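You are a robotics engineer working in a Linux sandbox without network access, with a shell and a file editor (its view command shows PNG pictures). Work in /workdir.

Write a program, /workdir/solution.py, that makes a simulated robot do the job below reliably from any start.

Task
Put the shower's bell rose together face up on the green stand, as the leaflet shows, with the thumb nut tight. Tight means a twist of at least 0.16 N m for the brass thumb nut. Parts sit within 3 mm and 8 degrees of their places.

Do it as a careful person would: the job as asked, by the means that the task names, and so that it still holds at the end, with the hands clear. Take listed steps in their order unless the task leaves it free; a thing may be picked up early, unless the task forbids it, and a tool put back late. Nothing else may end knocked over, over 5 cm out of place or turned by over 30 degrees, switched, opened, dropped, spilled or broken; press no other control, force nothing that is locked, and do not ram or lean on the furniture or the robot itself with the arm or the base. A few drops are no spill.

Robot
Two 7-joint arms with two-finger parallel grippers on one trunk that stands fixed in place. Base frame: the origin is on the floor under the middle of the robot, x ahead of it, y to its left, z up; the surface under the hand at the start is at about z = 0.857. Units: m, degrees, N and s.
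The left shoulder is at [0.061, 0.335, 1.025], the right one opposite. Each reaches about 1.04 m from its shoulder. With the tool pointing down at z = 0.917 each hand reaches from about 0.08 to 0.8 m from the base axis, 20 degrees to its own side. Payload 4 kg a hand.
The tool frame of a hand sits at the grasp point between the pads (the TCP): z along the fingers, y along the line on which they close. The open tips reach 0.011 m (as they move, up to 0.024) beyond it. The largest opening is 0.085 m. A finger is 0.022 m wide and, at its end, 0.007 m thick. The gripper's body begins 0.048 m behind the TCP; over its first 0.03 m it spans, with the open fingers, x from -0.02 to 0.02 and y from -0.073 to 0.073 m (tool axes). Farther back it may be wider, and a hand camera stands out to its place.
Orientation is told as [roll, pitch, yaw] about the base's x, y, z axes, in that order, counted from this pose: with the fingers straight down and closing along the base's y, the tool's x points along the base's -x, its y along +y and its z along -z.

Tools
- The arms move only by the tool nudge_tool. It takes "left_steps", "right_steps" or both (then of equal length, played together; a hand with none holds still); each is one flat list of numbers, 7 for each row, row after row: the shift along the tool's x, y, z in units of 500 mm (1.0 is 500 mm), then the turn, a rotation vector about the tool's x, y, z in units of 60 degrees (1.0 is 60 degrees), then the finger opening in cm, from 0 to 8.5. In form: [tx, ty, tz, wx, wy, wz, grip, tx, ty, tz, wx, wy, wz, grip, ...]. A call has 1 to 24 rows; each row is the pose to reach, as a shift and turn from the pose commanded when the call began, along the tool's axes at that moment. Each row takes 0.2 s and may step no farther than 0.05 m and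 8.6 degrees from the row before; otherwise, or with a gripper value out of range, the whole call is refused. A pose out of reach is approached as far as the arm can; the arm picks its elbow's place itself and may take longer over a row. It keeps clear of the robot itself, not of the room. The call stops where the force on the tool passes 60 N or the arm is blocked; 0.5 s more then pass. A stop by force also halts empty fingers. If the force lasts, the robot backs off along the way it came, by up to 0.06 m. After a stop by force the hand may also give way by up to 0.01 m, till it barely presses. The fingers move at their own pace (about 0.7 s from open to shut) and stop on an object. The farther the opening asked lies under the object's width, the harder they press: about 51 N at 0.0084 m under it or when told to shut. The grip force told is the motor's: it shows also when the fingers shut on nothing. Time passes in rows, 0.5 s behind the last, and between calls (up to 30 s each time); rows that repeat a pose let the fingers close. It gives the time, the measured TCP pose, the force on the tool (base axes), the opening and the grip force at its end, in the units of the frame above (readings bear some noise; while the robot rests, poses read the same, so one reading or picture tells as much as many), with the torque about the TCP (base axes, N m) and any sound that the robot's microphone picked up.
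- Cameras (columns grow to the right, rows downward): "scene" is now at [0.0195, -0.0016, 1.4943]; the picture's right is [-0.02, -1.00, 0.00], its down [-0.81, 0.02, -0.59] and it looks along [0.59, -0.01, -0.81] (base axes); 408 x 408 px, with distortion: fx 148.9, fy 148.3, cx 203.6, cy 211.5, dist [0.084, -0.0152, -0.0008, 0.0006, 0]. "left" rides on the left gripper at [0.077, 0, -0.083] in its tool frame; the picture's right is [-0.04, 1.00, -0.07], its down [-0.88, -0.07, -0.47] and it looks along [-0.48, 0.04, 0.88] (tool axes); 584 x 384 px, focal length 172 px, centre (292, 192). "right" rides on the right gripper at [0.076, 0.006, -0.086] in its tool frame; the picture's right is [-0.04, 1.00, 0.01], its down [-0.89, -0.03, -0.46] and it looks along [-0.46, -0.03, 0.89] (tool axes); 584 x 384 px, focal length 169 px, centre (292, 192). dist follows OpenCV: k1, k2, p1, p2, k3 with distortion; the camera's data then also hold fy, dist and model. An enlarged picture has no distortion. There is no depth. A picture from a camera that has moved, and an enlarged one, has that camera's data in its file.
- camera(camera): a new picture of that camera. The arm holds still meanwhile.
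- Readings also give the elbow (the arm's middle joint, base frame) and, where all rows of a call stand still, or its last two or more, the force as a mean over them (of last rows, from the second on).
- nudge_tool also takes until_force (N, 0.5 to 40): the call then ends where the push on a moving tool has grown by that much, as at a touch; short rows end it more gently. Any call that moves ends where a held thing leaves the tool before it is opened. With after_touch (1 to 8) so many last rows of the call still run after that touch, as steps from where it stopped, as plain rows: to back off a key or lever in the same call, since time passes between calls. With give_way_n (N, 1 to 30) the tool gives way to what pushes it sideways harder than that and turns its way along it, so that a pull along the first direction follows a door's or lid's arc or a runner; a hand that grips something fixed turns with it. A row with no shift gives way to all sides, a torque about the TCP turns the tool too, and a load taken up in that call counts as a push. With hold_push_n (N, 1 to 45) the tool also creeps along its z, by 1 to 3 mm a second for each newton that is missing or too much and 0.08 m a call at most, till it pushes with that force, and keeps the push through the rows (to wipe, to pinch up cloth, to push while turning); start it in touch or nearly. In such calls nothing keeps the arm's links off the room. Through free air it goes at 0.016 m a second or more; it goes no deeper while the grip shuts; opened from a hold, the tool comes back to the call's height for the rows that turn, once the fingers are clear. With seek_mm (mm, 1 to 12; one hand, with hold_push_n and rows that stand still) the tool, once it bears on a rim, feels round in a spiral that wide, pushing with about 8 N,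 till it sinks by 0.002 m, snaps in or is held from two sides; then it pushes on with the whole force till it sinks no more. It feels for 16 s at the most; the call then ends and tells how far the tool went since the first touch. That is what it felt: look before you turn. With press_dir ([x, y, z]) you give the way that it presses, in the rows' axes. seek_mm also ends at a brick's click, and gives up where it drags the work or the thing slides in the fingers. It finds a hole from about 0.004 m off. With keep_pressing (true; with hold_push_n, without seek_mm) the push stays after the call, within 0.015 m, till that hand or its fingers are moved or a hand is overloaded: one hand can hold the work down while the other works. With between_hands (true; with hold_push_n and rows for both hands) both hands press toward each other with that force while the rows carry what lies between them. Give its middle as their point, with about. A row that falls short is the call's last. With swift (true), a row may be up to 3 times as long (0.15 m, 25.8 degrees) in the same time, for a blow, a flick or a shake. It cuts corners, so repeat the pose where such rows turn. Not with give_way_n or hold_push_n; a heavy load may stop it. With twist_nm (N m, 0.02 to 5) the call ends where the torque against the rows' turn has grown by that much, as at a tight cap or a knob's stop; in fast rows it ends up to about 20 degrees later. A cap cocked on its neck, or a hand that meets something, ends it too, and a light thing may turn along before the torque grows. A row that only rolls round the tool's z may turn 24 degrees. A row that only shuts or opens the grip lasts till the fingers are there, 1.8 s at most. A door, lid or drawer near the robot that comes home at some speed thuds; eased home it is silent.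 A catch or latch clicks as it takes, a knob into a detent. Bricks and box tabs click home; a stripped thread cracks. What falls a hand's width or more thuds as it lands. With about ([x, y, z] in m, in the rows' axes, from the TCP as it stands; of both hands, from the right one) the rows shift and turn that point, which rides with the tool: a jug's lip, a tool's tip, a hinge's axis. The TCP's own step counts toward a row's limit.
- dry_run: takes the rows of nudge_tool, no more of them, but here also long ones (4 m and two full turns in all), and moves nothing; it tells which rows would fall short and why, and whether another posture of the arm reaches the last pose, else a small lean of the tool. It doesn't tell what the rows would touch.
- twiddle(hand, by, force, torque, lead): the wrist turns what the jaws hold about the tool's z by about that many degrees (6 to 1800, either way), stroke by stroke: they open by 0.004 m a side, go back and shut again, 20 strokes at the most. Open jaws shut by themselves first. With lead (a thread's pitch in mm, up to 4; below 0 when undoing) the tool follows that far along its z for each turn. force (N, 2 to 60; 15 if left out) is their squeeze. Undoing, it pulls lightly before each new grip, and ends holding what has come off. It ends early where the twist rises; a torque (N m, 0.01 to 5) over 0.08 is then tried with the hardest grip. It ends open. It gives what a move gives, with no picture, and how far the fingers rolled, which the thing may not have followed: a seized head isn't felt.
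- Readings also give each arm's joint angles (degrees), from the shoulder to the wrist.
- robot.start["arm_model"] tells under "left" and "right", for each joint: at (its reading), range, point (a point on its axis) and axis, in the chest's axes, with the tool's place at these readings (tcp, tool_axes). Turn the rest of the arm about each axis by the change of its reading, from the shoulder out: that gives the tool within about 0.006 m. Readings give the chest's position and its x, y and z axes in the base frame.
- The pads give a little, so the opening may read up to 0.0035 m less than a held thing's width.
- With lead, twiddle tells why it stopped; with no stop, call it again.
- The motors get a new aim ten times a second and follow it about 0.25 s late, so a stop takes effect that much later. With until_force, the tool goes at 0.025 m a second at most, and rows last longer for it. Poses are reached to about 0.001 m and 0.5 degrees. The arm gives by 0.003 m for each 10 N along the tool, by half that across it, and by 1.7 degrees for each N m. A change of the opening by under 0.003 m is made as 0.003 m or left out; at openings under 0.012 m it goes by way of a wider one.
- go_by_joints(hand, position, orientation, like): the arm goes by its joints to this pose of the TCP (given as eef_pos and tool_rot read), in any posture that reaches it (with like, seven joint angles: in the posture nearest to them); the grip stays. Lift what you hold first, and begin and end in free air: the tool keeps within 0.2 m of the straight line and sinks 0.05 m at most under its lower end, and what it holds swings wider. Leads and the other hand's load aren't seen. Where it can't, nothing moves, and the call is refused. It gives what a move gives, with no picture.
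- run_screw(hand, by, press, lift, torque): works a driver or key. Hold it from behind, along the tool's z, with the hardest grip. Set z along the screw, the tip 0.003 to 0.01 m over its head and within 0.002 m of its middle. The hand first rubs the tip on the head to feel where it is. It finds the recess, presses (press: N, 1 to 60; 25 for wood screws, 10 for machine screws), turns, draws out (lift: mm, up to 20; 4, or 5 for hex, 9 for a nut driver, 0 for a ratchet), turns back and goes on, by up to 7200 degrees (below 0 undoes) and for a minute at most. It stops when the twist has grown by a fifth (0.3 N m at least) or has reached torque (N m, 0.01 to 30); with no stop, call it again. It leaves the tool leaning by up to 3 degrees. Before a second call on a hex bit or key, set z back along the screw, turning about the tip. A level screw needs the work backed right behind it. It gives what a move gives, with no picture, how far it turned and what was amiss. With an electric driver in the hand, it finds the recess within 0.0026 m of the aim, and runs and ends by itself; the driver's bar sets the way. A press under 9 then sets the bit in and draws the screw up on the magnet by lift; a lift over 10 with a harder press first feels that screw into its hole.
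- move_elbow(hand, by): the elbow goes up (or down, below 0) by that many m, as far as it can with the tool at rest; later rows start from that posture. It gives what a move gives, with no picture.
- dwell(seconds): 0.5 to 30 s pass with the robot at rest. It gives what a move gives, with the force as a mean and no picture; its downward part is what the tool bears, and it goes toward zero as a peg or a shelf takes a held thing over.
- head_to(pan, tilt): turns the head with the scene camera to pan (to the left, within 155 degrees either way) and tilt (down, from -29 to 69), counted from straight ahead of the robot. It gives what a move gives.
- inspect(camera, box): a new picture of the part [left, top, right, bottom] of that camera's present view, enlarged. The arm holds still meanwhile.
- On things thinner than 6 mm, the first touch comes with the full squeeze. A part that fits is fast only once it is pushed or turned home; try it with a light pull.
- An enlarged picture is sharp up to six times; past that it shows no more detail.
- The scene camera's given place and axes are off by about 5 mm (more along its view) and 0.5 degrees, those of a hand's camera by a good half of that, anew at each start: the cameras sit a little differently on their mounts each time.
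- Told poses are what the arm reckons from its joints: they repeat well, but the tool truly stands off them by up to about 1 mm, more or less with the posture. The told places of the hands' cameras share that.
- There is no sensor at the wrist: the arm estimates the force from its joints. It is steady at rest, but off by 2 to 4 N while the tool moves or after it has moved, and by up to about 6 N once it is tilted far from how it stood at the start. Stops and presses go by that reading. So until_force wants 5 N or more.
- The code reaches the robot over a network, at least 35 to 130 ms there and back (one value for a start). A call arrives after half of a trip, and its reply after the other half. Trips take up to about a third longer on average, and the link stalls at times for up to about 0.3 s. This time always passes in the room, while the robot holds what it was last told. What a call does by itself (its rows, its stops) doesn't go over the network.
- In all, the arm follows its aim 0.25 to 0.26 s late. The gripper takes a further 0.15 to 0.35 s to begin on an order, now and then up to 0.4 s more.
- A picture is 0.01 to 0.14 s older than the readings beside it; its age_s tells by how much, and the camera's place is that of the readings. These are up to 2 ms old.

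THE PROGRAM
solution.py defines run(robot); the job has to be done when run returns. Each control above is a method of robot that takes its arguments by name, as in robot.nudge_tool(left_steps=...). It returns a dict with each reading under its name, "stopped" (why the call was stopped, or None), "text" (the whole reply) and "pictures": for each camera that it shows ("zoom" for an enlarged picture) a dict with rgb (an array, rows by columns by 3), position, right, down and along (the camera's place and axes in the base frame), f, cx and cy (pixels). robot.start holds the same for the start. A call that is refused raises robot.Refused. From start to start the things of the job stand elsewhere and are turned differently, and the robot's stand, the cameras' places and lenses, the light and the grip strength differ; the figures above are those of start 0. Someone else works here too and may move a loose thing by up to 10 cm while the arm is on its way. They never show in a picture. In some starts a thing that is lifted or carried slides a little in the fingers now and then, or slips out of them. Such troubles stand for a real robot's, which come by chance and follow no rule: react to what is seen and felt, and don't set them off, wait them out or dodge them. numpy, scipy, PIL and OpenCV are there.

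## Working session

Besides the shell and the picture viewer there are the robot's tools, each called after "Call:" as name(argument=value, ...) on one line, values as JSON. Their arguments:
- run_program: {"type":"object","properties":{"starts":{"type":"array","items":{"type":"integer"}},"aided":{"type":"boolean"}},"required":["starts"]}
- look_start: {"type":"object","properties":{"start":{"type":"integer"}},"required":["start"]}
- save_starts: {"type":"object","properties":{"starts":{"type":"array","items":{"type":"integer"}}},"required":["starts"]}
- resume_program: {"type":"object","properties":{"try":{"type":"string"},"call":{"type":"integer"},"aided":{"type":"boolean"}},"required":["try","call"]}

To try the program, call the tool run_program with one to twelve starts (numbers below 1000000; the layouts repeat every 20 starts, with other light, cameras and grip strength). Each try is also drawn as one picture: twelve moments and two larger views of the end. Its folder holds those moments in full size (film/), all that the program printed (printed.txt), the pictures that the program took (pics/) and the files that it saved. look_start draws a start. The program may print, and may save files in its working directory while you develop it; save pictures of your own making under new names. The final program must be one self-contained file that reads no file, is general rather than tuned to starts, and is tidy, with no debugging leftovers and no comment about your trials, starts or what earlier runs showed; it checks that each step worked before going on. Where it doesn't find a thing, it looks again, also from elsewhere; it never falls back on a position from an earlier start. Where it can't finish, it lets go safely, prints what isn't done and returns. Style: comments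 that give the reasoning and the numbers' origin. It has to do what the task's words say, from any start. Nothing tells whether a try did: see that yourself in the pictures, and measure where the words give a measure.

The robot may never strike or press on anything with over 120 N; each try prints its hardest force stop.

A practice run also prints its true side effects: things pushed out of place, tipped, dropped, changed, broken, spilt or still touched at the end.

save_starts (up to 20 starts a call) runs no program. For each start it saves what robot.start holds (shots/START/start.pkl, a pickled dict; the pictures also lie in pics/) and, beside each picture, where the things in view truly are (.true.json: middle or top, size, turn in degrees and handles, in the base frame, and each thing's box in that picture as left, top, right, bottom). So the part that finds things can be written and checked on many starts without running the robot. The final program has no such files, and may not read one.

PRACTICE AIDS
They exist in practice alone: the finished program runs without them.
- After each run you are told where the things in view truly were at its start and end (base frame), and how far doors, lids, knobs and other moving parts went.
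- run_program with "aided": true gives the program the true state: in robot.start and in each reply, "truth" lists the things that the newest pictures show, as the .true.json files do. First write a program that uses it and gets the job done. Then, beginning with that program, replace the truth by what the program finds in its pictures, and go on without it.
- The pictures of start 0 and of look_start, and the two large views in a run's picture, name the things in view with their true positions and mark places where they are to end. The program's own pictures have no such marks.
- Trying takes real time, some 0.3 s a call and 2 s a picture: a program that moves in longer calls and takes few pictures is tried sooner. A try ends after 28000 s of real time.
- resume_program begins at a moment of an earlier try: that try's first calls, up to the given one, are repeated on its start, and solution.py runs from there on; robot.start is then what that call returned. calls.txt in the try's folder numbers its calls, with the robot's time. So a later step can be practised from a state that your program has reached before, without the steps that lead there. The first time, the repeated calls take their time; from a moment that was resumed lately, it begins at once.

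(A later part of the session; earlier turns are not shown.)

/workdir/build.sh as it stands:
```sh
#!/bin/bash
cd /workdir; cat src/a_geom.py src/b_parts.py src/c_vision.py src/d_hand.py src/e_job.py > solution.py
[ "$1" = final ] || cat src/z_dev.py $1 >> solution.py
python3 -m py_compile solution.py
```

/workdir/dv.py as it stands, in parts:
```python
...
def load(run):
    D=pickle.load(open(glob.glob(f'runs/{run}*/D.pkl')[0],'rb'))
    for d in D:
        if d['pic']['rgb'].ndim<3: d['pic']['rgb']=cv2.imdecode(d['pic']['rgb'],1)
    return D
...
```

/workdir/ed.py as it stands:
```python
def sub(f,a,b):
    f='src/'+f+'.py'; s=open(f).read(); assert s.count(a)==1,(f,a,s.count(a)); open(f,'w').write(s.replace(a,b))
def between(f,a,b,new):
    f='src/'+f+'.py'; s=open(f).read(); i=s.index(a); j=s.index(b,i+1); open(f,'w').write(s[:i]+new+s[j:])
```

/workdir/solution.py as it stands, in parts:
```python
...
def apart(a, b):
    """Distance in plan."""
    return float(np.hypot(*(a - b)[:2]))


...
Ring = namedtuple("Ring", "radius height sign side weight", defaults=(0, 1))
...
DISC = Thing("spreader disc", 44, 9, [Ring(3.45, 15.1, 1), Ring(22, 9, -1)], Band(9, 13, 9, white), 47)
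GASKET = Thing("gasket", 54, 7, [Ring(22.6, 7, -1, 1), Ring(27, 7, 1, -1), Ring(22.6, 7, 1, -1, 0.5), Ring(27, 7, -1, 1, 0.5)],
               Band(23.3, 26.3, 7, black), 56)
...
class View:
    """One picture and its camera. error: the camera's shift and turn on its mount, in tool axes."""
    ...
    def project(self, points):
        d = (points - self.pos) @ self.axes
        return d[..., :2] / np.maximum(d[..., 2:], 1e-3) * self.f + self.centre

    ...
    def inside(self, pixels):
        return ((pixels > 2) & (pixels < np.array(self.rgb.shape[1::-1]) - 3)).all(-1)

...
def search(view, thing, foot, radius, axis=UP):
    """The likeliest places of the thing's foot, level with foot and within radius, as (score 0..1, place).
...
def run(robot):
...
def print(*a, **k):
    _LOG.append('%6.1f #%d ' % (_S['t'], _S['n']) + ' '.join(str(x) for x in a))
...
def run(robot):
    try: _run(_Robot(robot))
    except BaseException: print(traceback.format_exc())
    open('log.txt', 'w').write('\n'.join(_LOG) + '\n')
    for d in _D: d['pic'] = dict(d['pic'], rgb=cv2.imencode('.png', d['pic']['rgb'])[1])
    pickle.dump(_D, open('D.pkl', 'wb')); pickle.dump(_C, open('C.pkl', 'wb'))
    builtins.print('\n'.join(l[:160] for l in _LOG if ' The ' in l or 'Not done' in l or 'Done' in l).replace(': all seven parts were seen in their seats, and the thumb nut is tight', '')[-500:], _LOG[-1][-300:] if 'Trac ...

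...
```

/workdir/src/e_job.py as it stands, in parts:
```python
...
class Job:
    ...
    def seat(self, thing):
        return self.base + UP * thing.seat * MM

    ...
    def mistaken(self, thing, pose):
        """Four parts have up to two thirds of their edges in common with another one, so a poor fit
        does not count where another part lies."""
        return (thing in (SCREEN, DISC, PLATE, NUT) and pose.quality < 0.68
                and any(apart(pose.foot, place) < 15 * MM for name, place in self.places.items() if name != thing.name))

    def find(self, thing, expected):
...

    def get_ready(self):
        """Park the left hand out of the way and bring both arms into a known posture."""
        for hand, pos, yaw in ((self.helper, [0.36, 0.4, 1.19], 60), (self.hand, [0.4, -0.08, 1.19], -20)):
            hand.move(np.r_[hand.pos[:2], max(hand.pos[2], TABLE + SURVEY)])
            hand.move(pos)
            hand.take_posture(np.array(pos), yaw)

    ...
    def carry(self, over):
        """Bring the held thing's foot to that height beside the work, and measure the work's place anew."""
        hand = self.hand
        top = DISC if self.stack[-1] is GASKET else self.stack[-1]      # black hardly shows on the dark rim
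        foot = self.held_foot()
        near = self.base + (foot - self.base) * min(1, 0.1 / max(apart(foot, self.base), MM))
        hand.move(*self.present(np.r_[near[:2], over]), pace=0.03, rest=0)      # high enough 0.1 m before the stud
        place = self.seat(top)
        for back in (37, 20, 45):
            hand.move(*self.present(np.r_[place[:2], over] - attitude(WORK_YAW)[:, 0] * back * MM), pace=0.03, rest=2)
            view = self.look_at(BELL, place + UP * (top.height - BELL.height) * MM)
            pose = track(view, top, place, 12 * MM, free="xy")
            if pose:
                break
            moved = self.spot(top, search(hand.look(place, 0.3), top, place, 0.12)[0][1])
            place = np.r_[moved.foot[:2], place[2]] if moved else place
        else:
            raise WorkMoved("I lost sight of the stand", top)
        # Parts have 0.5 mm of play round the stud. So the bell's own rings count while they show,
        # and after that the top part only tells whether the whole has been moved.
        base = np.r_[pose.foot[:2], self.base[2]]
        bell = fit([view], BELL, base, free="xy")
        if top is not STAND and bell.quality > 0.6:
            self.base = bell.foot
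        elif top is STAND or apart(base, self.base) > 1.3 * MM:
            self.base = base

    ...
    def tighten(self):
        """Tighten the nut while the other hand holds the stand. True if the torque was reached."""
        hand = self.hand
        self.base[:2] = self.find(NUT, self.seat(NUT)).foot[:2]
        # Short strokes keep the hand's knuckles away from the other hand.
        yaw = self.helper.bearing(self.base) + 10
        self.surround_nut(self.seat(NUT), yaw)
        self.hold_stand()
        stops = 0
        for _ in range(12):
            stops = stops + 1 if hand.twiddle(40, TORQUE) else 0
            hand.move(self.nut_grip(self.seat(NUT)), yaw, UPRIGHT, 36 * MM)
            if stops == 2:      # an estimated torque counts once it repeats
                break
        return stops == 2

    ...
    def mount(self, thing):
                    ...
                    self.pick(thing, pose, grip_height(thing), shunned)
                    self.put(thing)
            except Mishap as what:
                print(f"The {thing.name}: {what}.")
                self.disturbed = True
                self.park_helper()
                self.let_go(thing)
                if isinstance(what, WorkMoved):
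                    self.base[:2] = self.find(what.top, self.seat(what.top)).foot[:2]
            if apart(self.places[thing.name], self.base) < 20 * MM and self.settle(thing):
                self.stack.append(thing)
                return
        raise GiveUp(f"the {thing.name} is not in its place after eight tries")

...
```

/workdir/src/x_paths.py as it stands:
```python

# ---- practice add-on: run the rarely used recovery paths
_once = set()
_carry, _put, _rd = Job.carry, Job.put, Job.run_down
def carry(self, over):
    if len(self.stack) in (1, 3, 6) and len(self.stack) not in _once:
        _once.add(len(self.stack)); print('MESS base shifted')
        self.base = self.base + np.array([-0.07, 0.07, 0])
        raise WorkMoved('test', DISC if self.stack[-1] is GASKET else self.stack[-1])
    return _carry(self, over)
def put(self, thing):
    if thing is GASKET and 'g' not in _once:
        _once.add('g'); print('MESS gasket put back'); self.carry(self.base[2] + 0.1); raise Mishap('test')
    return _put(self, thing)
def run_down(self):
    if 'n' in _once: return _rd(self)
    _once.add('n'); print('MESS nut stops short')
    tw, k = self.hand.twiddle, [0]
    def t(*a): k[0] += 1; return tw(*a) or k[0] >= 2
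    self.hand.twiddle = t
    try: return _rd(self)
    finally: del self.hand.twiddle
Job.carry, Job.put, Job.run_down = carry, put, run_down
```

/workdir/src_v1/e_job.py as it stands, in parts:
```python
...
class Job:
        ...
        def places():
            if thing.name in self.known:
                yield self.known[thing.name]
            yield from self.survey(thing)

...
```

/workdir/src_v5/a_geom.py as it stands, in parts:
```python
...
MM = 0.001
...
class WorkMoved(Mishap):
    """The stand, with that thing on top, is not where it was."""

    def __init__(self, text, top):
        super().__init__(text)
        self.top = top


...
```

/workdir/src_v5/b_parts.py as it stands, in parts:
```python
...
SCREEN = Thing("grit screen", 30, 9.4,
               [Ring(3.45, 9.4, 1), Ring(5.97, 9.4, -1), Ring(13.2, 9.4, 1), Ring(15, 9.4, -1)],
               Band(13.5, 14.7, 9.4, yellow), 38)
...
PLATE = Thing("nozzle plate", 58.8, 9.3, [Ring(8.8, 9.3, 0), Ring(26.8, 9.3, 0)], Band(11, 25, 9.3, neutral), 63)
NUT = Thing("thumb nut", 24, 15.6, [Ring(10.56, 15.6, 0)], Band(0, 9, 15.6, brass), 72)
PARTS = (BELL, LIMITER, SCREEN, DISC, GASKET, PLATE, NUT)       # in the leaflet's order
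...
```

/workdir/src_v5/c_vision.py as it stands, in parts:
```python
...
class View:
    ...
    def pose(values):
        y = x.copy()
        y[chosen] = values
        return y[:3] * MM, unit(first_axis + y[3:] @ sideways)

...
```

Call:
run_program(starts=[80,44,47,52], aided=true)

```text
start 80: the program ran to its end; ended at 715 s after 457 calls; force stops 0; side effects: none; picture: runs/043_start80/film.png
truly, at the start (base frame, m): green holding stand middle [0.469, -0.172, 0.873], turned -157.0 degrees; chrome bell middle [0.492, -0.001, 0.903], turned 131.0 degrees; green flow limiter middle [0.401, -0.011, 0.868], turned -156.0 degrees; yellow grit screen middle [0.401, 0.099, 0.867], turned 52.0 degrees; white spreader disc middle [0.408, 0.166, 0.87], turned -47.0 degrees; black rubber gasket middle [0.46, 0.197, 0.866], turned 100.0 degrees; grey nozzle plate middle [0.481, 0.104, 0.867], turned 40.0 degrees; brass thumb nut middle [0.391, 0.061, 0.871], turned 31.0 degrees; mini shower gel bottle flip top middle [0.619, -0.208, 0.931], turned to -0.0 degrees (shut 0.0, open 150.0); mini shower gel bottle flip top middle [0.62, -0.257, 0.931], turned to -0.0 degrees (shut 0.0, open 150.0); mini shower gel bottle middle [0.619, -0.208, 0.891], turned -85.0 degrees; mini shower gel bottle flip top middle [0.626, -0.307, 0.931], turned to -0.0 degrees (shut 0.0, open 150.0); mini shower gel bottle middle [0.621, -0.257, 0.891], turned -85.0 degrees; blue parts board middle [0.442, 0.084, 0.863], turned -83.0 degrees; nail brush middle [0.604, -0.037, 0.872], turned 90.0 degrees; mini shower gel bottle middle [0.627, -0.307, 0.891], turned -85.0 degrees
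truly, at the end (base frame, m): green holding stand middle [0.469, -0.172, 0.873], turned -157.0 degrees; chrome bell middle [0.469, -0.172, 0.917], turned 140.0 degrees; green flow limiter middle [0.468, -0.172, 0.91], turned -54.0 degrees; yellow grit screen middle [0.468, -0.172, 0.919], turned 78.0 degrees; white spreader disc middle [0.469, -0.171, 0.931], turned -23.0 degrees; black rubber gasket middle [0.468, -0.173, 0.937], turned 100.0 degrees; grey nozzle plate middle [0.482, 0.103, 0.867], turned 40.0 degrees; brass thumb nut middle [0.391, 0.061, 0.871], turned 31.0 degrees; mini shower gel bottle flip top middle [0.619, -0.208, 0.931], turned to -0.0 degrees (shut 0.0, open 150.0); mini shower gel bottle flip top middle [0.62, -0.257, 0.931], turned to -0.0 degrees (shut 0.0, open 150.0); mini shower gel bottle middle [0.619, -0.208, 0.891], turned -85.0 degrees; mini shower gel bottle middle [0.621, -0.257, 0.891], turned -85.0 degrees; nail brush middle [0.604, -0.037, 0.872], turned 90.0 degrees; mini shower gel bottle flip top middle [0.626, -0.307, 0.931], turned to -0.0 degrees (shut 0.0, open 150.0); empty soap pack middle [0.642, -0.133, 0.878], turned -65.0 degrees; mini shower gel bottle middle [0.627, -0.307, 0.891], turned -85.0 degrees
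truly, parts that move: mini shower gel bottle flip top turns from 0 (shut) to 150 (open) degrees: -0 at the start, -0 to -0 on the way, -0 at the end; mini shower gel bottle flip top turns from 0 (shut) to 150 (open) degrees: -0 at the start, -0 to -0 on the way, -0 at the end; mini shower gel bottle flip top turns from 0 (shut) to 150 (open) degrees: -0 at the start, -0 to -0 on the way, -0 at the end; left top bench drawer slides from 0 (shut) to 400 (open) mm: 0 at the start, 0 to 0 on the way, 0 at the end; mini shower gel bottle flip top turns from 0 (shut) to 150 (open) degrees: -0 at the start, -0 to -0 on the way, -0 at the end
  83.4 #62 The bell: test.
 170.5 #136 The flow limiter: it is no longer where it was.
 289.4 #206 The grit screen: test.
 427.8 #303 The gasket: test.
 502.0 #360 The nozzle plate: test.
 705.4 #456 Stopped: I cannot find the spreader disc. Not done: mounting the nozzle plate, mounting the thumb nut, tightening the nut.

start 44: the program ran to its end; ended at 696 s after 466 calls; force stops 0; side effects: none; picture: runs/043_start44/film.png
truly, at the start (base frame, m): green holding stand middle [0.477, -0.193, 0.878], turned 96.0 degrees; chrome bell middle [0.464, 0.02, 0.908], turned -71.0 degrees; green flow limiter middle [0.367, -0.021, 0.873], turned -65.0 degrees; yellow grit screen middle [0.332, 0.111, 0.873], turned 30.0 degrees; white spreader disc middle [0.318, 0.176, 0.876], turned 64.0 degrees; black rubber gasket middle [0.401, 0.203, 0.872], turned -45.0 degrees; grey nozzle plate middle [0.432, 0.131, 0.873], turned -117.0 degrees; brass thumb nut middle [0.371, 0.06, 0.876], turned 87.0 degrees; blue parts board middle [0.405, 0.099, 0.868], turned -77.0 degrees; mini shower gel bottle flip top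 middle [0.582, -0.198, 0.936], turned to -0.0 degrees (shut 0.0, open 150.0); mini shower gel bottle flip top middle [0.584, -0.247, 0.936], turned to -0.0 degrees (shut 0.0, open 150.0); mini shower gel bottle flip top middle [0.589, -0.296, 0.936], turned to -0.0 degrees (shut 0.0, open 150.0); mini shower gel bottle middle [0.583, -0.198, 0.897], turned -86.0 degrees; mini shower gel bottle middle [0.585, -0.247, 0.897], turned -86.0 degrees; comb middle [0.572, 0.134, 0.865], turned 98.0 degrees; mini shower gel bottle middle [0.59, -0.296, 0.897], turned -86.0 degrees
truly, at the end (base frame, m): green holding stand middle [0.477, -0.193, 0.878], turned 96.0 degrees; chrome bell middle [0.477, -0.193, 0.922], turned -26.0 degrees; green flow limiter middle [0.477, -0.193, 0.915], turned 4.0 degrees; yellow grit screen middle [0.477, -0.194, 0.924], turned 104.0 degrees; white spreader disc middle [0.476, -0.194, 0.936], turned 134.0 degrees; black rubber gasket middle [0.477, -0.193, 0.942], turned -20.0 degrees; grey nozzle plate middle [0.432, 0.13, 0.873], turned -117.0 degrees; brass thumb nut middle [0.371, 0.06, 0.876], turned 87.0 degrees; mini shower gel bottle flip top middle [0.582, -0.198, 0.936], turned to -0.0 degrees (shut 0.0, open 150.0); mini shower gel bottle flip top middle [0.584, -0.247, 0.936], turned to -0.0 degrees (shut 0.0, open 150.0); mini shower gel bottle middle [0.583, -0.198, 0.897], turned -86.0 degrees; mini shower gel bottle flip top middle [0.589, -0.296, 0.936], turned to -0.0 degrees (shut 0.0, open 150.0); mini shower gel bottle middle [0.585, -0.247, 0.897], turned -86.0 degrees; empty soap pack middle [0.607, -0.122, 0.883], turned -66.0 degrees; mini shower gel bottle middle [0.59, -0.296, 0.897], turned -86.0 degrees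; nail brush middle [0.569, -0.027, 0.877], turned 89.0 degrees
truly, parts that move: mini shower gel bottle flip top turns from 0 (shut) to 150 (open) degrees: -0 at the start, -0 to -0 on the way, -0 at the end; mini shower gel bottle flip top turns from 0 (shut) to 150 (open) degrees: -0 at the start, -0 to -0 on the way, -0 at the end; mini shower gel bottle flip top turns from 0 (shut) to 150 (open) degrees: -0 at the start, -0 to -0 on the way, -0 at the end; left top bench drawer slides from 0 (shut) to 400 (open) mm: 0 at the start, 0 to 0 on the way, 0 at the end; mini shower gel bottle flip top turns from 0 (shut) to 150 (open) degrees: -0 at the start, -0 to -0 on the way, -0 at the end; left second bench drawer slides from 0 (shut) to 400 (open) mm: 0 at the start, 0 to 0 on the way, 0 at the end
  86.0 #64 The bell: test.
 275.7 #219 The grit screen: test.
 420.4 #316 The gasket: test.
 491.7 #370 The nozzle plate: test.
 684.9 #465 Stopped: I cannot find the spreader disc. Not done: mounting the nozzle plate, mounting the thumb nut, tightening the nut.

start 47: the program ran to its end; ended at 648 s after 413 calls; force stops 0; side effects: none; picture: runs/043_start47/film.png
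truly, at the start (base frame, m): green holding stand middle [0.376, -0.271, 0.876], turned -44.0 degrees; chrome bell middle [0.339, -0.066, 0.906], turned -43.0 degrees; green flow limiter middle [0.26, -0.046, 0.871], turned -92.0 degrees; yellow grit screen middle [0.258, 0.047, 0.87], turned 96.0 degrees; white spreader disc middle [0.264, 0.115, 0.873], turned 163.0 degrees; black rubber gasket middle [0.323, 0.134, 0.869], turned -43.0 degrees; grey nozzle plate middle [0.344, 0.019, 0.87], turned -179.0 degrees; brass thumb nut middle [0.245, 0.001, 0.874], turned 1.0 degrees; empty bulb box middle [0.539, 0.177, 0.938], turned -92.0 degrees; comb middle [0.53, 0.04, 0.863], turned 110.0 degrees; mini shower gel bottle flip top middle [0.497, -0.285, 0.934], turned to -0.0 degrees (shut 0.0, open 150.0); mini shower gel bottle flip top middle [0.5, -0.334, 0.934], turned to -0.0 degrees (shut 0.0, open 150.0); mini shower gel bottle flip top middle [0.508, -0.384, 0.934], turned to -0.0 degrees (shut 0.0, open 150.0); blue parts board middle [0.298, 0.024, 0.866], turned -89.0 degrees; mini shower gel bottle middle [0.498, -0.285, 0.894], turned -83.0 degrees; nail brush middle [0.477, -0.115, 0.875], turned 92.0 degrees
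truly, at the end (base frame, m): green holding stand middle [0.376, -0.271, 0.876], turned -44.0 degrees; chrome bell middle [0.376, -0.271, 0.92], turned -46.0 degrees; green flow limiter middle [0.376, -0.271, 0.913], turned -144.0 degrees; yellow grit screen middle [0.377, -0.271, 0.922], turned 59.0 degrees; white spreader disc middle [0.376, -0.271, 0.934], turned -162.0 degrees; black rubber gasket middle [0.377, -0.271, 0.94], turned -20.0 degrees; grey nozzle plate middle [0.344, 0.019, 0.87], turned -179.0 degrees; brass thumb nut middle [0.245, 0.001, 0.874], turned 1.0 degrees; mini shower gel bottle flip top middle [0.497, -0.285, 0.934], turned to -0.0 degrees (shut 0.0, open 150.0); mini shower gel bottle flip top middle [0.5, -0.334, 0.934], turned to -0.0 degrees (shut 0.0, open 150.0); mini shower gel bottle middle [0.498, -0.285, 0.894], turned -83.0 degrees; mini shower gel bottle flip top middle [0.508, -0.384, 0.934], turned to -0.0 degrees (shut 0.0, open 150.0); mini shower gel bottle middle [0.501, -0.334, 0.894], turned -83.0 degrees; empty soap pack middle [0.518, -0.209, 0.881], turned -63.0 degrees; nail brush middle [0.477, -0.115, 0.875], turned 92.0 degrees; mini shower gel bottle middle [0.508, -0.384, 0.894], turned -83.0 degrees
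truly, parts that move: mini shower gel bottle flip top turns from 0 (shut) to 150 (open) degrees: -0 at the start, -0 to -0 on the way, -0 at the end; mini shower gel bottle flip top turns from 0 (shut) to 150 (open) degrees: -0 at the start, -0 to -0 on the way, -0 at the end; mini shower gel bottle flip top turns from 0 (shut) to 150 (open) degrees: -0 at the start, -0 to -0 on the way, -0 at the end; left top bench drawer slides from 0 (shut) to 400 (open) mm: 0 at the start, 0 to 0 on the way, 0 at the end; mini shower gel bottle flip top turns from 0 (shut) to 150 (open) degrees: -0 at the start, -0 to -0 on the way, -0 at the end
  92.8 #62 The bell: test.
 221.5 #165 The grit screen: test.
 362.5 #261 The gasket: test.
 436.2 #314 The nozzle plate: test.
 636.7 #412 Stopped: I cannot find the spreader disc. Not done: mounting the nozzle plate, mounting the thumb nut, tightening the nut.

start 52: the program ran to its end; ended at 670 s after 438 calls; force stops 0; side effects: none; picture: runs/043_start52/film.png
truly, at the start (base frame, m): green holding stand middle [0.442, -0.254, 0.882], turned 51.0 degrees; chrome bell middle [0.48, -0.076, 0.912], turned -3.0 degrees; green flow limiter middle [0.375, -0.079, 0.877], turned -87.0 degrees; yellow grit screen middle [0.4, 0.038, 0.877], turned -36.0 degrees; white spreader disc middle [0.41, 0.108, 0.88], turned 95.0 degrees; black rubber gasket middle [0.478, 0.016, 0.876], turned -100.0 degrees; grey nozzle plate middle [0.485, 0.086, 0.877], turned 163.0 degrees; brass thumb nut middle [0.382, -0.016, 0.88], turned 61.0 degrees; blue parts board middle [0.44, 0.014, 0.872], turned -90.0 degrees; empty bulb box middle [0.691, 0.152, 0.944], turned -101.0 degrees; comb middle [0.61, 0.041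, 0.869], turned 100.0 degrees; mini shower gel bottle flip top middle [0.582, -0.3, 0.941], turned to -0.0 degrees (shut 0.0, open 150.0); nail brush middle [0.587, -0.129, 0.881], turned 83.0 degrees; mini shower gel bottle flip top middle [0.579, -0.349, 0.941], turned to -0.0 degrees (shut 0.0, open 150.0); mini shower gel bottle middle [0.583, -0.3, 0.901], turned -92.0 degrees; mini shower gel bottle flip top middle [0.579, -0.399, 0.941], turned to -0.0 degrees (shut 0.0, open 150.0)
truly, at the end (base frame, m): green holding stand middle [0.442, -0.254, 0.882], turned 51.0 degrees; chrome bell middle [0.442, -0.253, 0.927], turned -10.0 degrees; green flow limiter middle [0.442, -0.254, 0.919], turned -54.0 degrees; yellow grit screen middle [0.442, -0.253, 0.929], turned -15.0 degrees; white spreader disc middle [0.442, -0.253, 0.941], turned 93.0 degrees; black rubber gasket middle [0.441, -0.253, 0.946], turned -67.0 degrees; grey nozzle plate middle [0.486, 0.087, 0.877], turned 163.0 degrees; brass thumb nut middle [0.383, -0.016, 0.88], turned 61.0 degrees; mini shower gel bottle flip top middle [0.582, -0.3, 0.941], turned to -0.0 degrees (shut 0.0, open 150.0); mini shower gel bottle flip top middle [0.579, -0.349, 0.941], turned to -0.0 degrees (shut 0.0, open 150.0); mini shower gel bottle middle [0.583, -0.3, 0.901], turned -92.0 degrees; mini shower gel bottle middle [0.58, -0.349, 0.901], turned -92.0 degrees; mini shower gel bottle flip top middle [0.579, -0.399, 0.941], turned to -0.0 degrees (shut 0.0, open 150.0); nail brush middle [0.587, -0.129, 0.881], turned 83.0 degrees; empty soap pack middle [0.615, -0.227, 0.888], turned -72.0 degrees; mini shower gel bottle middle [0.58, -0.399, 0.901], turned -92.0 degrees
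truly, parts that move: mini shower gel bottle flip top turns from 0 (shut) to 150 (open) degrees: -0 at the start, -0 to -0 on the way, -0 at the end; mini shower gel bottle flip top turns from 0 (shut) to 150 (open) degrees: -0 at the start, -0 to -0 on the way, -0 at the end; mini shower gel bottle flip top turns from 0 (shut) to 150 (open) degrees: -0 at the start, -0 to -0 on the way, -0 at the end; left top bench drawer slides from 0 (shut) to 400 (open) mm: 0 at the start, 0 to 0 on the way, 0 at the end; mini shower gel bottle flip top turns from 0 (shut) to 150 (open) degrees: -0 at the start, -0 to -0 on the way, -0 at the end; left second bench drawer slides from 0 (shut) to 400 (open) mm: 0 at the start, 0 to 0 on the way, 0 at the end
  87.1 #64 The bell: test.
 164.6 #131 The flow limiter: it is no longer where it was.
 275.7 #197 The grit screen: test.
 401.6 #292 The gasket: test.
 469.3 #345 The nozzle plate: test.
 659.6 #437 Stopped: I cannot find the spreader disc. Not done: mounting the nozzle plate, mounting the thumb nut, tightening the nut.
```

```bash
cd /workdir; for s in 80 47; do awk '/The nozzle plate: test/{f=1} f' runs/043_start$s/log.txt | grep "rec\|newcomers" | cut -c1-150 | head -24; echo; done; grep -h -A6 "put:plate/carry joints" runs/042_*/log.txt | grep "rec" | cut -c1-120
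```

```text
 518.0 #371       rec v111 disc None TRUE [469, -171] z[924, 939] yaw-23 tilt0 
 527.8 #374       newcomers ['[ 471.5 -179.9  924.2]', '[ 452.  -142.4  924.2]', '[ 471.5 -221.9  924.2]', '[ 509.  -199.4  924.2]', '[519.5   4.6 924
 533.9 #379       rec v114 disc Pose([ 469.9 -171.2  923.2] ax[-0.2 -0.1] q0.62) TRUE [469, -171] z[924, 939] yaw-23 tilt0 
 544.0 #383       rec v116 disc Pose([ 469.9 -171.   923.4] ax[-0.2 -0.1] q0.53) TRUE [469, -171] z[924, 939] yaw-23 tilt0 
 553.1 #387       rec v118 disc None TRUE [469, -171] z[924, 939] yaw-23 tilt0 
 560.9 #391       rec v120 disc None TRUE [469, -171] z[924, 939] yaw-23 tilt0 
 567.2 #394       rec v122 disc Pose([ 469.9 -171.   923.7] ax[-0.2 -0.1] q0.50) TRUE [469, -171] z[924, 939] yaw-23 tilt0 
 572.5 #396       rec v123 disc Pose([ 468.6 -173.   927.2] ax[4.5 8.7] q0.69) TRUE [469, -171] z[924, 939] yaw-23 tilt0 
 578.6 #400       rec v125 disc Pose([ 469.9 -171.1  923.5] ax[-0.2 -0.2] q0.64) TRUE [469, -171] z[924, 939] yaw-23 tilt0 
 578.6 #401       rec v126 disc None TRUE [469, -171] z[924, 939] yaw-23 tilt0 
 578.6 #402       rec v127 disc None TRUE [469, -171] z[924, 939] yaw-23 tilt0 
 595.3 #406       rec v129 disc Pose([454.1  75.6 932.3] ax[-0. -0.] q0.60) TRUE [469, -171] z[924, 939] yaw-23 tilt0 
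 601.0 #408       rec v130 disc Pose([472.6  99.2 930.2] ax[-0.  -0.8] q0.66) TRUE [469, -171] z[924, 939] yaw-23 tilt0 
 609.8 #413       rec v132 disc None TRUE [469, -171] z[924, 939] yaw-23 tilt0 
 609.8 #414       rec v133 disc None TRUE [469, -171] z[924, 939] yaw-23 tilt0 
 609.8 #415       rec v134 disc None TRUE [469, -171] z[924, 939] yaw-23 tilt0 
 624.3 #419       rec v136 disc Pose([470.2  97.2 930.7] ax[-1.2 -0.6] q0.59) TRUE [469, -171] z[924, 939] yaw-23 tilt0 
 629.7 #421       rec v137 disc Pose([483.5 103.7 931.6] ax[ 5.5 -1.1] q0.75) TRUE [469, -171] z[924, 939] yaw-23 tilt0 
 639.2 #426       rec v139 disc None TRUE [469, -171] z[924, 939] yaw-23 tilt0 
 639.2 #427       rec v140 disc None TRUE [469, -171] z[924, 939] yaw-23 tilt0 
 639.2 #428       rec v141 disc None TRUE [469, -171] z[924, 939] yaw-23 tilt0 
 653.8 #432       rec v143 disc Pose([ 470.1 -171.   921.4] ax[1.4 2. ] q0.71) TRUE [469, -171] z[924, 939] yaw-23 tilt0 
 659.0 #434       rec v144 disc Pose([ 469.2 -173.2  934.5] ax[7.  9.4] q0.74) TRUE [469, -171] z[924, 939] yaw-23 tilt0 
 668.2 #439       rec v146 disc Pose([ 469.9 -170.8  923.6] ax[-0.2 -0.2] q0.64) TRUE [469, -171] z[924, 939] yaw-23 tilt0 

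 452.1 #325       rec v98 disc None TRUE [376, -271] z[927, 942] yaw-162 tilt0 
 462.2 #328       newcomers ['[ 372.2 -274.6  927.2]', '[ 373.7 -232.6  927.2]', '[ 336.2 -252.1  927.2]', '[363.2 -61.6 927.2]']
 468.4 #333       rec v101 disc Pose([ 375.4 -270.8  926.9] ax[ 0.2 -0.1] q0.60) TRUE [376, -271] z[927, 942] yaw-162 tilt0 
 478.2 #337       rec v103 disc None TRUE [376, -271] z[927, 942] yaw-162 tilt0 
 486.3 #341       rec v105 disc None TRUE [376, -271] z[927, 942] yaw-162 tilt0 
 493.9 #345       rec v107 disc None TRUE [376, -271] z[927, 942] yaw-162 tilt0 
 501.5 #349       rec v109 disc None TRUE [376, -271] z[927, 942] yaw-162 tilt0 
 508.1 #352       rec v111 disc Pose([ 375.5 -270.9  926.7] ax[ 0.2 -0. ] q0.60) TRUE [376, -271] z[927, 942] yaw-162 tilt0 
 513.6 #354       rec v112 disc Pose([ 376.  -271.3  926.5] ax[-0.3  0.4] q0.72) TRUE [376, -271] z[927, 942] yaw-162 tilt0 
 520.1 #358       rec v114 disc Pose([ 375.5 -271.1  926.7] ax[ 0.2 -0. ] q0.64) TRUE [376, -271] z[927, 942] yaw-162 tilt0 
 520.1 #359       rec v115 disc None TRUE [376, -271] z[927, 942] yaw-162 tilt0 
 520.1 #360       rec v116 disc None TRUE [376, -271] z[927, 942] yaw-162 tilt0 
 536.8 #364       rec v118 disc Pose([339.2   7.6 933.3] ax[-0.5 -1.3] q0.60) TRUE [376, -271] z[927, 942] yaw-162 tilt0 
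 541.7 #366       rec v119 disc Pose([339.   20.  934.6] ax[-5.5 -5.2] q0.74) TRUE [376, -271] z[927, 942] yaw-162 tilt0 
 550.7 #371       rec v121 disc None TRUE [376, -271] z[927, 942] yaw-162 tilt0 
 550.7 #372       rec v122 disc None TRUE [376, -271] z[927, 942] yaw-162 tilt0 
 550.7 #373       rec v123 disc None TRUE [376, -271] z[927, 942] yaw-162 tilt0 
 565.8 #377       rec v125 disc Pose([356.5  27.2 933.7] ax[1.2 0.8] q0.59) TRUE [376, -271] z[927, 942] yaw-162 tilt0 
 570.6 #379       rec v126 disc Pose([349.4  20.5 935.1] ax[12.1  6.2] q0.76) TRUE [376, -271] z[927, 942] yaw-162 tilt0 
 579.1 #384       rec v128 disc None TRUE [376, -271] z[927, 942] yaw-162 tilt0 
 579.1 #385       rec v129 disc None TRUE [376, -271] z[927, 942] yaw-162 tilt0 
 579.1 #386       rec v130 disc None TRUE [376, -271] z[927, 942] yaw-162 tilt0 
 594.7 #390       rec v132 disc Pose([ 376.1 -271.2  927. ] ax[-2.1  1.1] q0.81) TRUE [376, -271] z[927, 942] yaw-162 tilt0 
 598.4 #392       rec v133 disc Pose([ 376.1 -271.1  926.3] ax[-3.   0.4] q0.82) TRUE [376, -271] z[927, 942] yaw-162 tilt0 

 366.5 #258       rec v83 disc Pose([ 369.1 -238.4  922. ] ax[0. 0.] q0.65) 
 369.8 #262       rec v84 plate Pose([ 368.9 -238.8  962.3] ax[0.2 0. ] q0.86) 
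 291.7 #232       rec v69 disc Pose([ 399.7 -185.   934.5] ax[0. 0.] q0.61) 
 308.1 #239       rec v70 disc Pose([ 462.9 -168.7  929.8] ax[0. 0.] q0.61) 
 390.3 #283       rec v83 disc Pose([ 332.5 -138.   924.2] ax[0. 0.] q0.64) 
 393.5 #287       rec v84 plate Pose([ 332.8 -137.8  965.1] ax[-0.1  0.1] q0.87) 
 323.8 #264       rec v71 disc Pose([ 469.  -171.8  924.3] ax[0. 0.] q0.62) 
 282.3 #225       rec v70 disc Pose([ 349.5 -135.2  932.9] ax[0. 0.] q0.64) 
 404.2 #282       rec v86 plate Pose([ 481.5 -142.2  871.9] ax[  0.8 -11.4] q0.95)  
 421.3 #294       rec v90 disc Pose([ 484.3 -232.5  933.3] ax[0. 0.] q0.67) 
 323.6 #261       rec v70 disc Pose([ 471.1 -181.1  918.4] ax[0. 0.] q0.66) 
```

```bash
cd /workdir; cat devlib.py | head -40; grep -h "rec .* gasket.*seated" runs/042_*/log.txt runs/043_*/log.txt | sed 's/TRUE.*seated/seated/' | cut -c1-140
```

```text
import numpy as np, cv2, pickle, json, time
from scipy.spatial.transform import Rotation as Rot
R0=np.diag([-1.,1.,-1.])
def rpy2R(rpy): return Rot.from_euler('xyz',rpy,degrees=True).as_matrix()@R0
def R2rpy(R): return Rot.from_matrix(R@R0.T).as_euler('xyz',degrees=True)
def proj(p,X):
    d=np.asarray(X,float)-p['position']
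    z=d@p['along']; x=d@p['right']/z; y=d@p['down']/z
    if 'dist' in p:
        k1,k2,p1,p2,k3=p['dist']; r2=x*x+y*y; g=1+k1*r2+k2*r2*r2+k3*r2**3
        x,y=x*g+2*p1*x*y+p2*(r2+2*x*x), y*g+p1*(r2+2*y*y)+2*p2*x*y
    return np.stack([p['cx']+p['f']*x, p['cy']+p.get('fy',p['f'])*y],-1)
class Arm:
    def __init__(s,robot,side):
        s.robot=robot; s.side=side; s.take(robot.start); s.cp=s.p.copy(); s.cR=s.R.copy(); s.grip=8.5
    def take(s,r):
        s.r=r
        s.p=np.array(r[s.side+'_eef_pos']); s.R=rpy2R(r[s.side+'_tool_rot']); s.F=np.array(r[s.side+'_force']); s.T=np.array(r[s.side+'_torque']); s.gap=r[s.side+'_finger_gap']
        return r
    def sync(s): s.cp=s.p.copy(); s.cR=s.R.copy()
    def move(s,p=None,R=None,grip=None,step=0.045,hold=0,astep=8.0,verbose=True,**kw):
        p=s.cp if p is None else np.array(p,float); R=s.cR if R is None else R
        if grip is not None: s.grip=grip
        while True:
            d=s.cR.T@(p-s.cp); w=Rot.from_matrix(s.cR.T@R).as_rotvec(degrees=True)
            n=max(1,int(np.ceil(max(np.linalg.norm(d)/step,np.linalg.norm(w)/astep))))
            m=min(n,24-hold)
            rows=[list(d*k/n/0.5)+list(w*k/n/60)+[s.grip] for k in range(1,m+1)]
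            if m==n: rows+=[rows[-1]]*hold
            r=s.take(s.robot.nudge_tool(**{s.side+'_steps':[float(v) for row in rows for v in row]},**kw))
            s.cp=s.cp+s.cR@d*m/n; s.cR=s.cR@Rot.from_rotvec(w*m/n,degrees=True).as_matrix()
            if verbose: print(s.side,'t',r['t'],'cmd',s.cp.round(4),'at',s.p,r[s.side+'_tool_rot'],'F',s.F,'T',s.T,'gap',s.gap,r[s.side+'_grip_force'],'stop',r['stopped'],extra(r))
            if r['stopped']: s.sync(); break
            if m==n: break
        return r
def extra(r):
    return [l for l in r['text'].split('\n') if not l.startswith(('t:','left_','right_','chest','head pan','left joints','right joints'))]
def look_R(cam_along_tool,cam_down_tool,along,down):
    def fr(a,d):
        a=np.array(a,float);a/=np.linalg.norm(a);d=np.array(d,float);d-=a*(d@a);d/=np.linalg.norm(d);return np.stack([a,d,np.cross(a,d)],1)
 342.1 #240       rec v77 gasket Pose([ 369.1 -239.   930.3] ax[0.2 0.3] q0.91)  seated [ 0.4 -0.1 -0.7]
 271.2 #215       rec v63 gasket Pose([ 399.4 -185.1  943.4] ax[-0.3  0. ] q0.90)  seated [ 0.  -0.1 -0.1]
 286.0 #223       rec v64 gasket Pose([ 462.  -168.   938.2] ax[0.3 0.2] q0.87)  seated [-0.2  0.2 -0.6]
 367.0 #267       rec v77 gasket Pose([ 332.5 -138.3  932. ] ax[-0.2  0.5] q0.90)  seated [-0.2 -0.2 -1.2]
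 299.7 #245       rec v65 gasket Pose([ 470.  -172.   933.3] ax[-0.1 -0.2] q0.89)  seated [ 0.6 -0.2 -0. ]
 262.3 #209       rec v64 gasket Pose([ 351.4 -135.3  941.4] ax[0.1 0. ] q0.87)  seated [ 1.   0.1 -0.5]
 377.8 #262       rec v79 gasket Pose([ 484.  -233.4  942. ] ax[ 0.1 -0.2] q0.88)  seated [-0.4  0.1 -0.3]
 299.9 #243       rec v64 gasket Pose([ 472.  -180.   926.9] ax[ 0.  -0.1] q0.86)  seated [ 0.3  0.9 -0.5]
 471.9 #354       rec v94 gasket Pose([ 477.2 -193.4  937.9] ax[ 0.3 -0.2] q0.86) seated [ 0.4 -0.1 -0.4]
 417.1 #300       rec v91 gasket Pose([ 376.8 -271.4  936.4] ax[ 0.9 -0.6] q0.85) seated [ 0.6 -0.3  0.2]
 450.1 #330       rec v105 gasket Pose([ 441.2 -253.5  941.5] ax[-0.1  0.4] q0.91) seated [-0.2 -0.2 -1.8]
 483.2 #346       rec v104 gasket Pose([ 468.9 -172.4  932.7] ax[-0.5 -0.1] q0.86) seated [-0.6 -0.5 -0.5]
```

```bash
cd /workdir; ./build.sh final; cp solution.py /tmp/sol_final.py; cat > t17.py <<'E'
import sys,pickle,glob,numpy as np,cv2
sys.path.insert(0,'/tmp'); from sol_final import *
from multiprocessing import Pool
LINED = DISC._replace(rings=[Ring(3.45, 15.1, 1), Ring(22, 9, -1, -1), Ring(22.6, 16, -1, 1)])
def job(run):
    D=pickle.load(open(run+'/D.pkl','rb')); out=[]
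    T=None
    started=False
    for i,d in enumerate(D):
        if 'put:plate' in d['tag'] or 'let_go:plate' in d['tag'] or 'pick:plate' in d['tag']: started=True
        for t in d['truth'] or []:
            if t['name'].endswith('disc') and 'foot_top_z' in t: T=np.r_[t['centre'][:2],t['foot_top_z'][0]]
        if not started or 'find:disc' not in d['tag'] or d['size']<0.2: continue
        v=View(dict(d['pic'],rgb=cv2.imdecode(d['pic']['rgb'],1)),d['R'],d['err'])
        if not v.inside(v.project(T)): continue
        row=f"{run[-2:]} v{i} size {d['size']:.2f}"
        for name,th,dz in (('disc',DISC,0),('lined',LINED,0),('gasket',GASKET,0.009)):
            hits=search(v,th,np.r_[d['point'][:2],T[2]+dz],min(d['size']/2,0.45))
            row+=f" | {name} "+' '.join(('*' if apart(p,T)<0.008 else '')+'%.2f'%s for s,p in hits)
        out.append(row)
    return out
if __name__=='__main__':
    with Pool(2) as p:
        for o in p.map(job,sorted(glob.glob('runs/043_*'))): print('\n'.join(o))
E
OMP_NUM_THREADS=1 python3 t17.py
```

```text
44 v102 size 1.00 | disc 0.78 *0.67 0.39 | lined 0.77 *0.64 0.38 | gasket *0.39 0.34 0.34
44 v115 size 0.28 | disc *0.54 0.23 0.22 | lined *0.52 0.23 0.22 | gasket *0.44 0.26 0.21
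44 v119 size 0.90 | disc 0.78 *0.72 0.40 | lined 0.77 *0.71 0.40 | gasket 0.39 *0.39 0.37
44 v126 size 0.90 | disc 0.83 *0.67 0.39 | lined 0.83 *0.54 0.41 | gasket *0.37 0.37 0.35
44 v133 size 0.90 | disc *0.76 0.59 0.44 | lined *0.68 0.59 0.46 | gasket 0.36 *0.34 0.33
44 v140 size 0.90 | disc *0.64 0.58 0.49 | lined *0.66 0.57 0.45 | gasket 0.43 *0.38 0.32
47 v99 size 1.00 | disc 0.81 *0.58 0.39 | lined 0.81 *0.62 0.39 | gasket 0.33 *0.33 0.33
47 v110 size 0.28 | disc *0.52 0.25 0.23 | lined *0.52 0.26 0.24 | gasket *0.45 0.18 0.17
47 v117 size 0.90 | disc 0.80 *0.58 0.45 | lined 0.81 *0.55 0.44 | gasket 0.39 *0.36 0.33
47 v124 size 0.90 | disc 0.78 *0.59 0.46 | lined 0.78 *0.48 0.45 | gasket 0.46 0.38 0.30
47 v131 size 0.90 | disc *0.75 0.68 0.44 | lined *0.74 0.68 0.45 | gasket 0.42 0.35 0.34
47 v138 size 0.90 | disc *0.76 0.76 0.46 | lined 0.76 *0.76 0.45 | gasket *0.33 0.32 0.32
52 v113 size 1.00 | disc 0.78 *0.58 0.41 | lined 0.79 *0.55 0.42 | gasket *0.36 0.35 0.33
52 v120 size 0.28 | disc *0.59 0.26 0.25 | lined *0.57 0.25 0.24 | gasket *0.48 0.19 0.18
52 v127 size 0.90 | disc 0.76 *0.65 0.39 | lined 0.76 *0.65 0.40 | gasket *0.42 0.39 0.34
52 v134 size 0.90 | disc 0.82 *0.62 0.47 | lined 0.80 *0.51 0.47 | gasket 0.40 *0.37 0.32
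52 v141 size 0.90 | disc *0.76 0.48 0.45 | lined *0.76 0.49 0.47 | gasket 0.36 0.35 0.35
52 v148 size 0.90 | disc 0.65 *0.60 0.52 | lined 0.68 *0.58 0.49 | gasket 0.44 *0.35 0.31
80 v112 size 1.00 | disc 0.82 *0.60 0.39 | lined 0.80 *0.56 0.40 | gasket *0.40 0.36 0.32
80 v121 size 0.28 | disc *0.48 0.28 0.25 | lined *0.45 0.29 0.27 | gasket *0.39 0.17 0.15
80 v128 size 0.90 | disc 0.77 *0.62 0.40 | lined 0.75 *0.58 0.38 | gasket *0.46 0.31 0.31
80 v135 size 0.90 | disc 0.83 *0.57 0.39 | lined 0.82 *0.47 0.39 | gasket *0.38 0.33 0.27
80 v142 size 0.90 | disc *0.68 0.66 0.41 | lined 0.64 *0.63 0.42 | gasket *0.31 0.31 0.30
80 v149 size 0.90 | disc 0.65 *0.63 0.42 | lined 0.66 *0.61 0.39 | gasket *0.47 0.32 0.31
```

```bash
cd /workdir; cat > e20.py <<'E'
from ed import *
sub('a_geom','''    """The stand, with that thing on top, is not where it was."""

    def __init__(self, text, top):
        super().__init__(text)
        self.top = top
''','''    """The stand is not where it was."""
''')
sub('e_job','raise WorkMoved("I lost sight of the stand", top)','raise WorkMoved("I lost sight of the stand")')
sub('e_job','self.base[:2] = self.find(what.top, self.seat(what.top)).foot[:2]','self.find_work()')
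sub('e_job','        self.base[:2] = self.find(NUT, self.seat(NUT)).foot[:2]\n','        self.find_work()\n')
sub('e_job','''    def get_ready(self):''','''    def find_work(self):
        """Find the stand again by whatever is topmost on it."""
        top = self.stack[-1]
        self.base[:2] = self.find(top, self.seat(top)).foot[:2]

    def get_ready(self):''')
sub('e_job','''        return (thing in (SCREEN, DISC, PLATE, NUT) and pose.quality < 0.68
                and any(apart(pose.foot, place) < 15 * MM for name, place in self.places.items() if name != thing.name))
''','''        others = (self.base if part in self.stack else self.places[part.name] for part in PARTS if part is not thing)
        return (thing in (SCREEN, DISC, PLATE, NUT) and pose.quality < 0.68
                and any(apart(pose.foot, place) < 15 * MM for place in others))
''')
E
PYTHONPATH=. python3 e20.py
sed -i "s/raise WorkMoved('test', .*/raise WorkMoved('test')/; s/in (1, 3, 6)/in (2, 4, 5, 6, 7)/" src/x_paths.py
./build.sh src/x_paths.py
```

```text
(no output)
```

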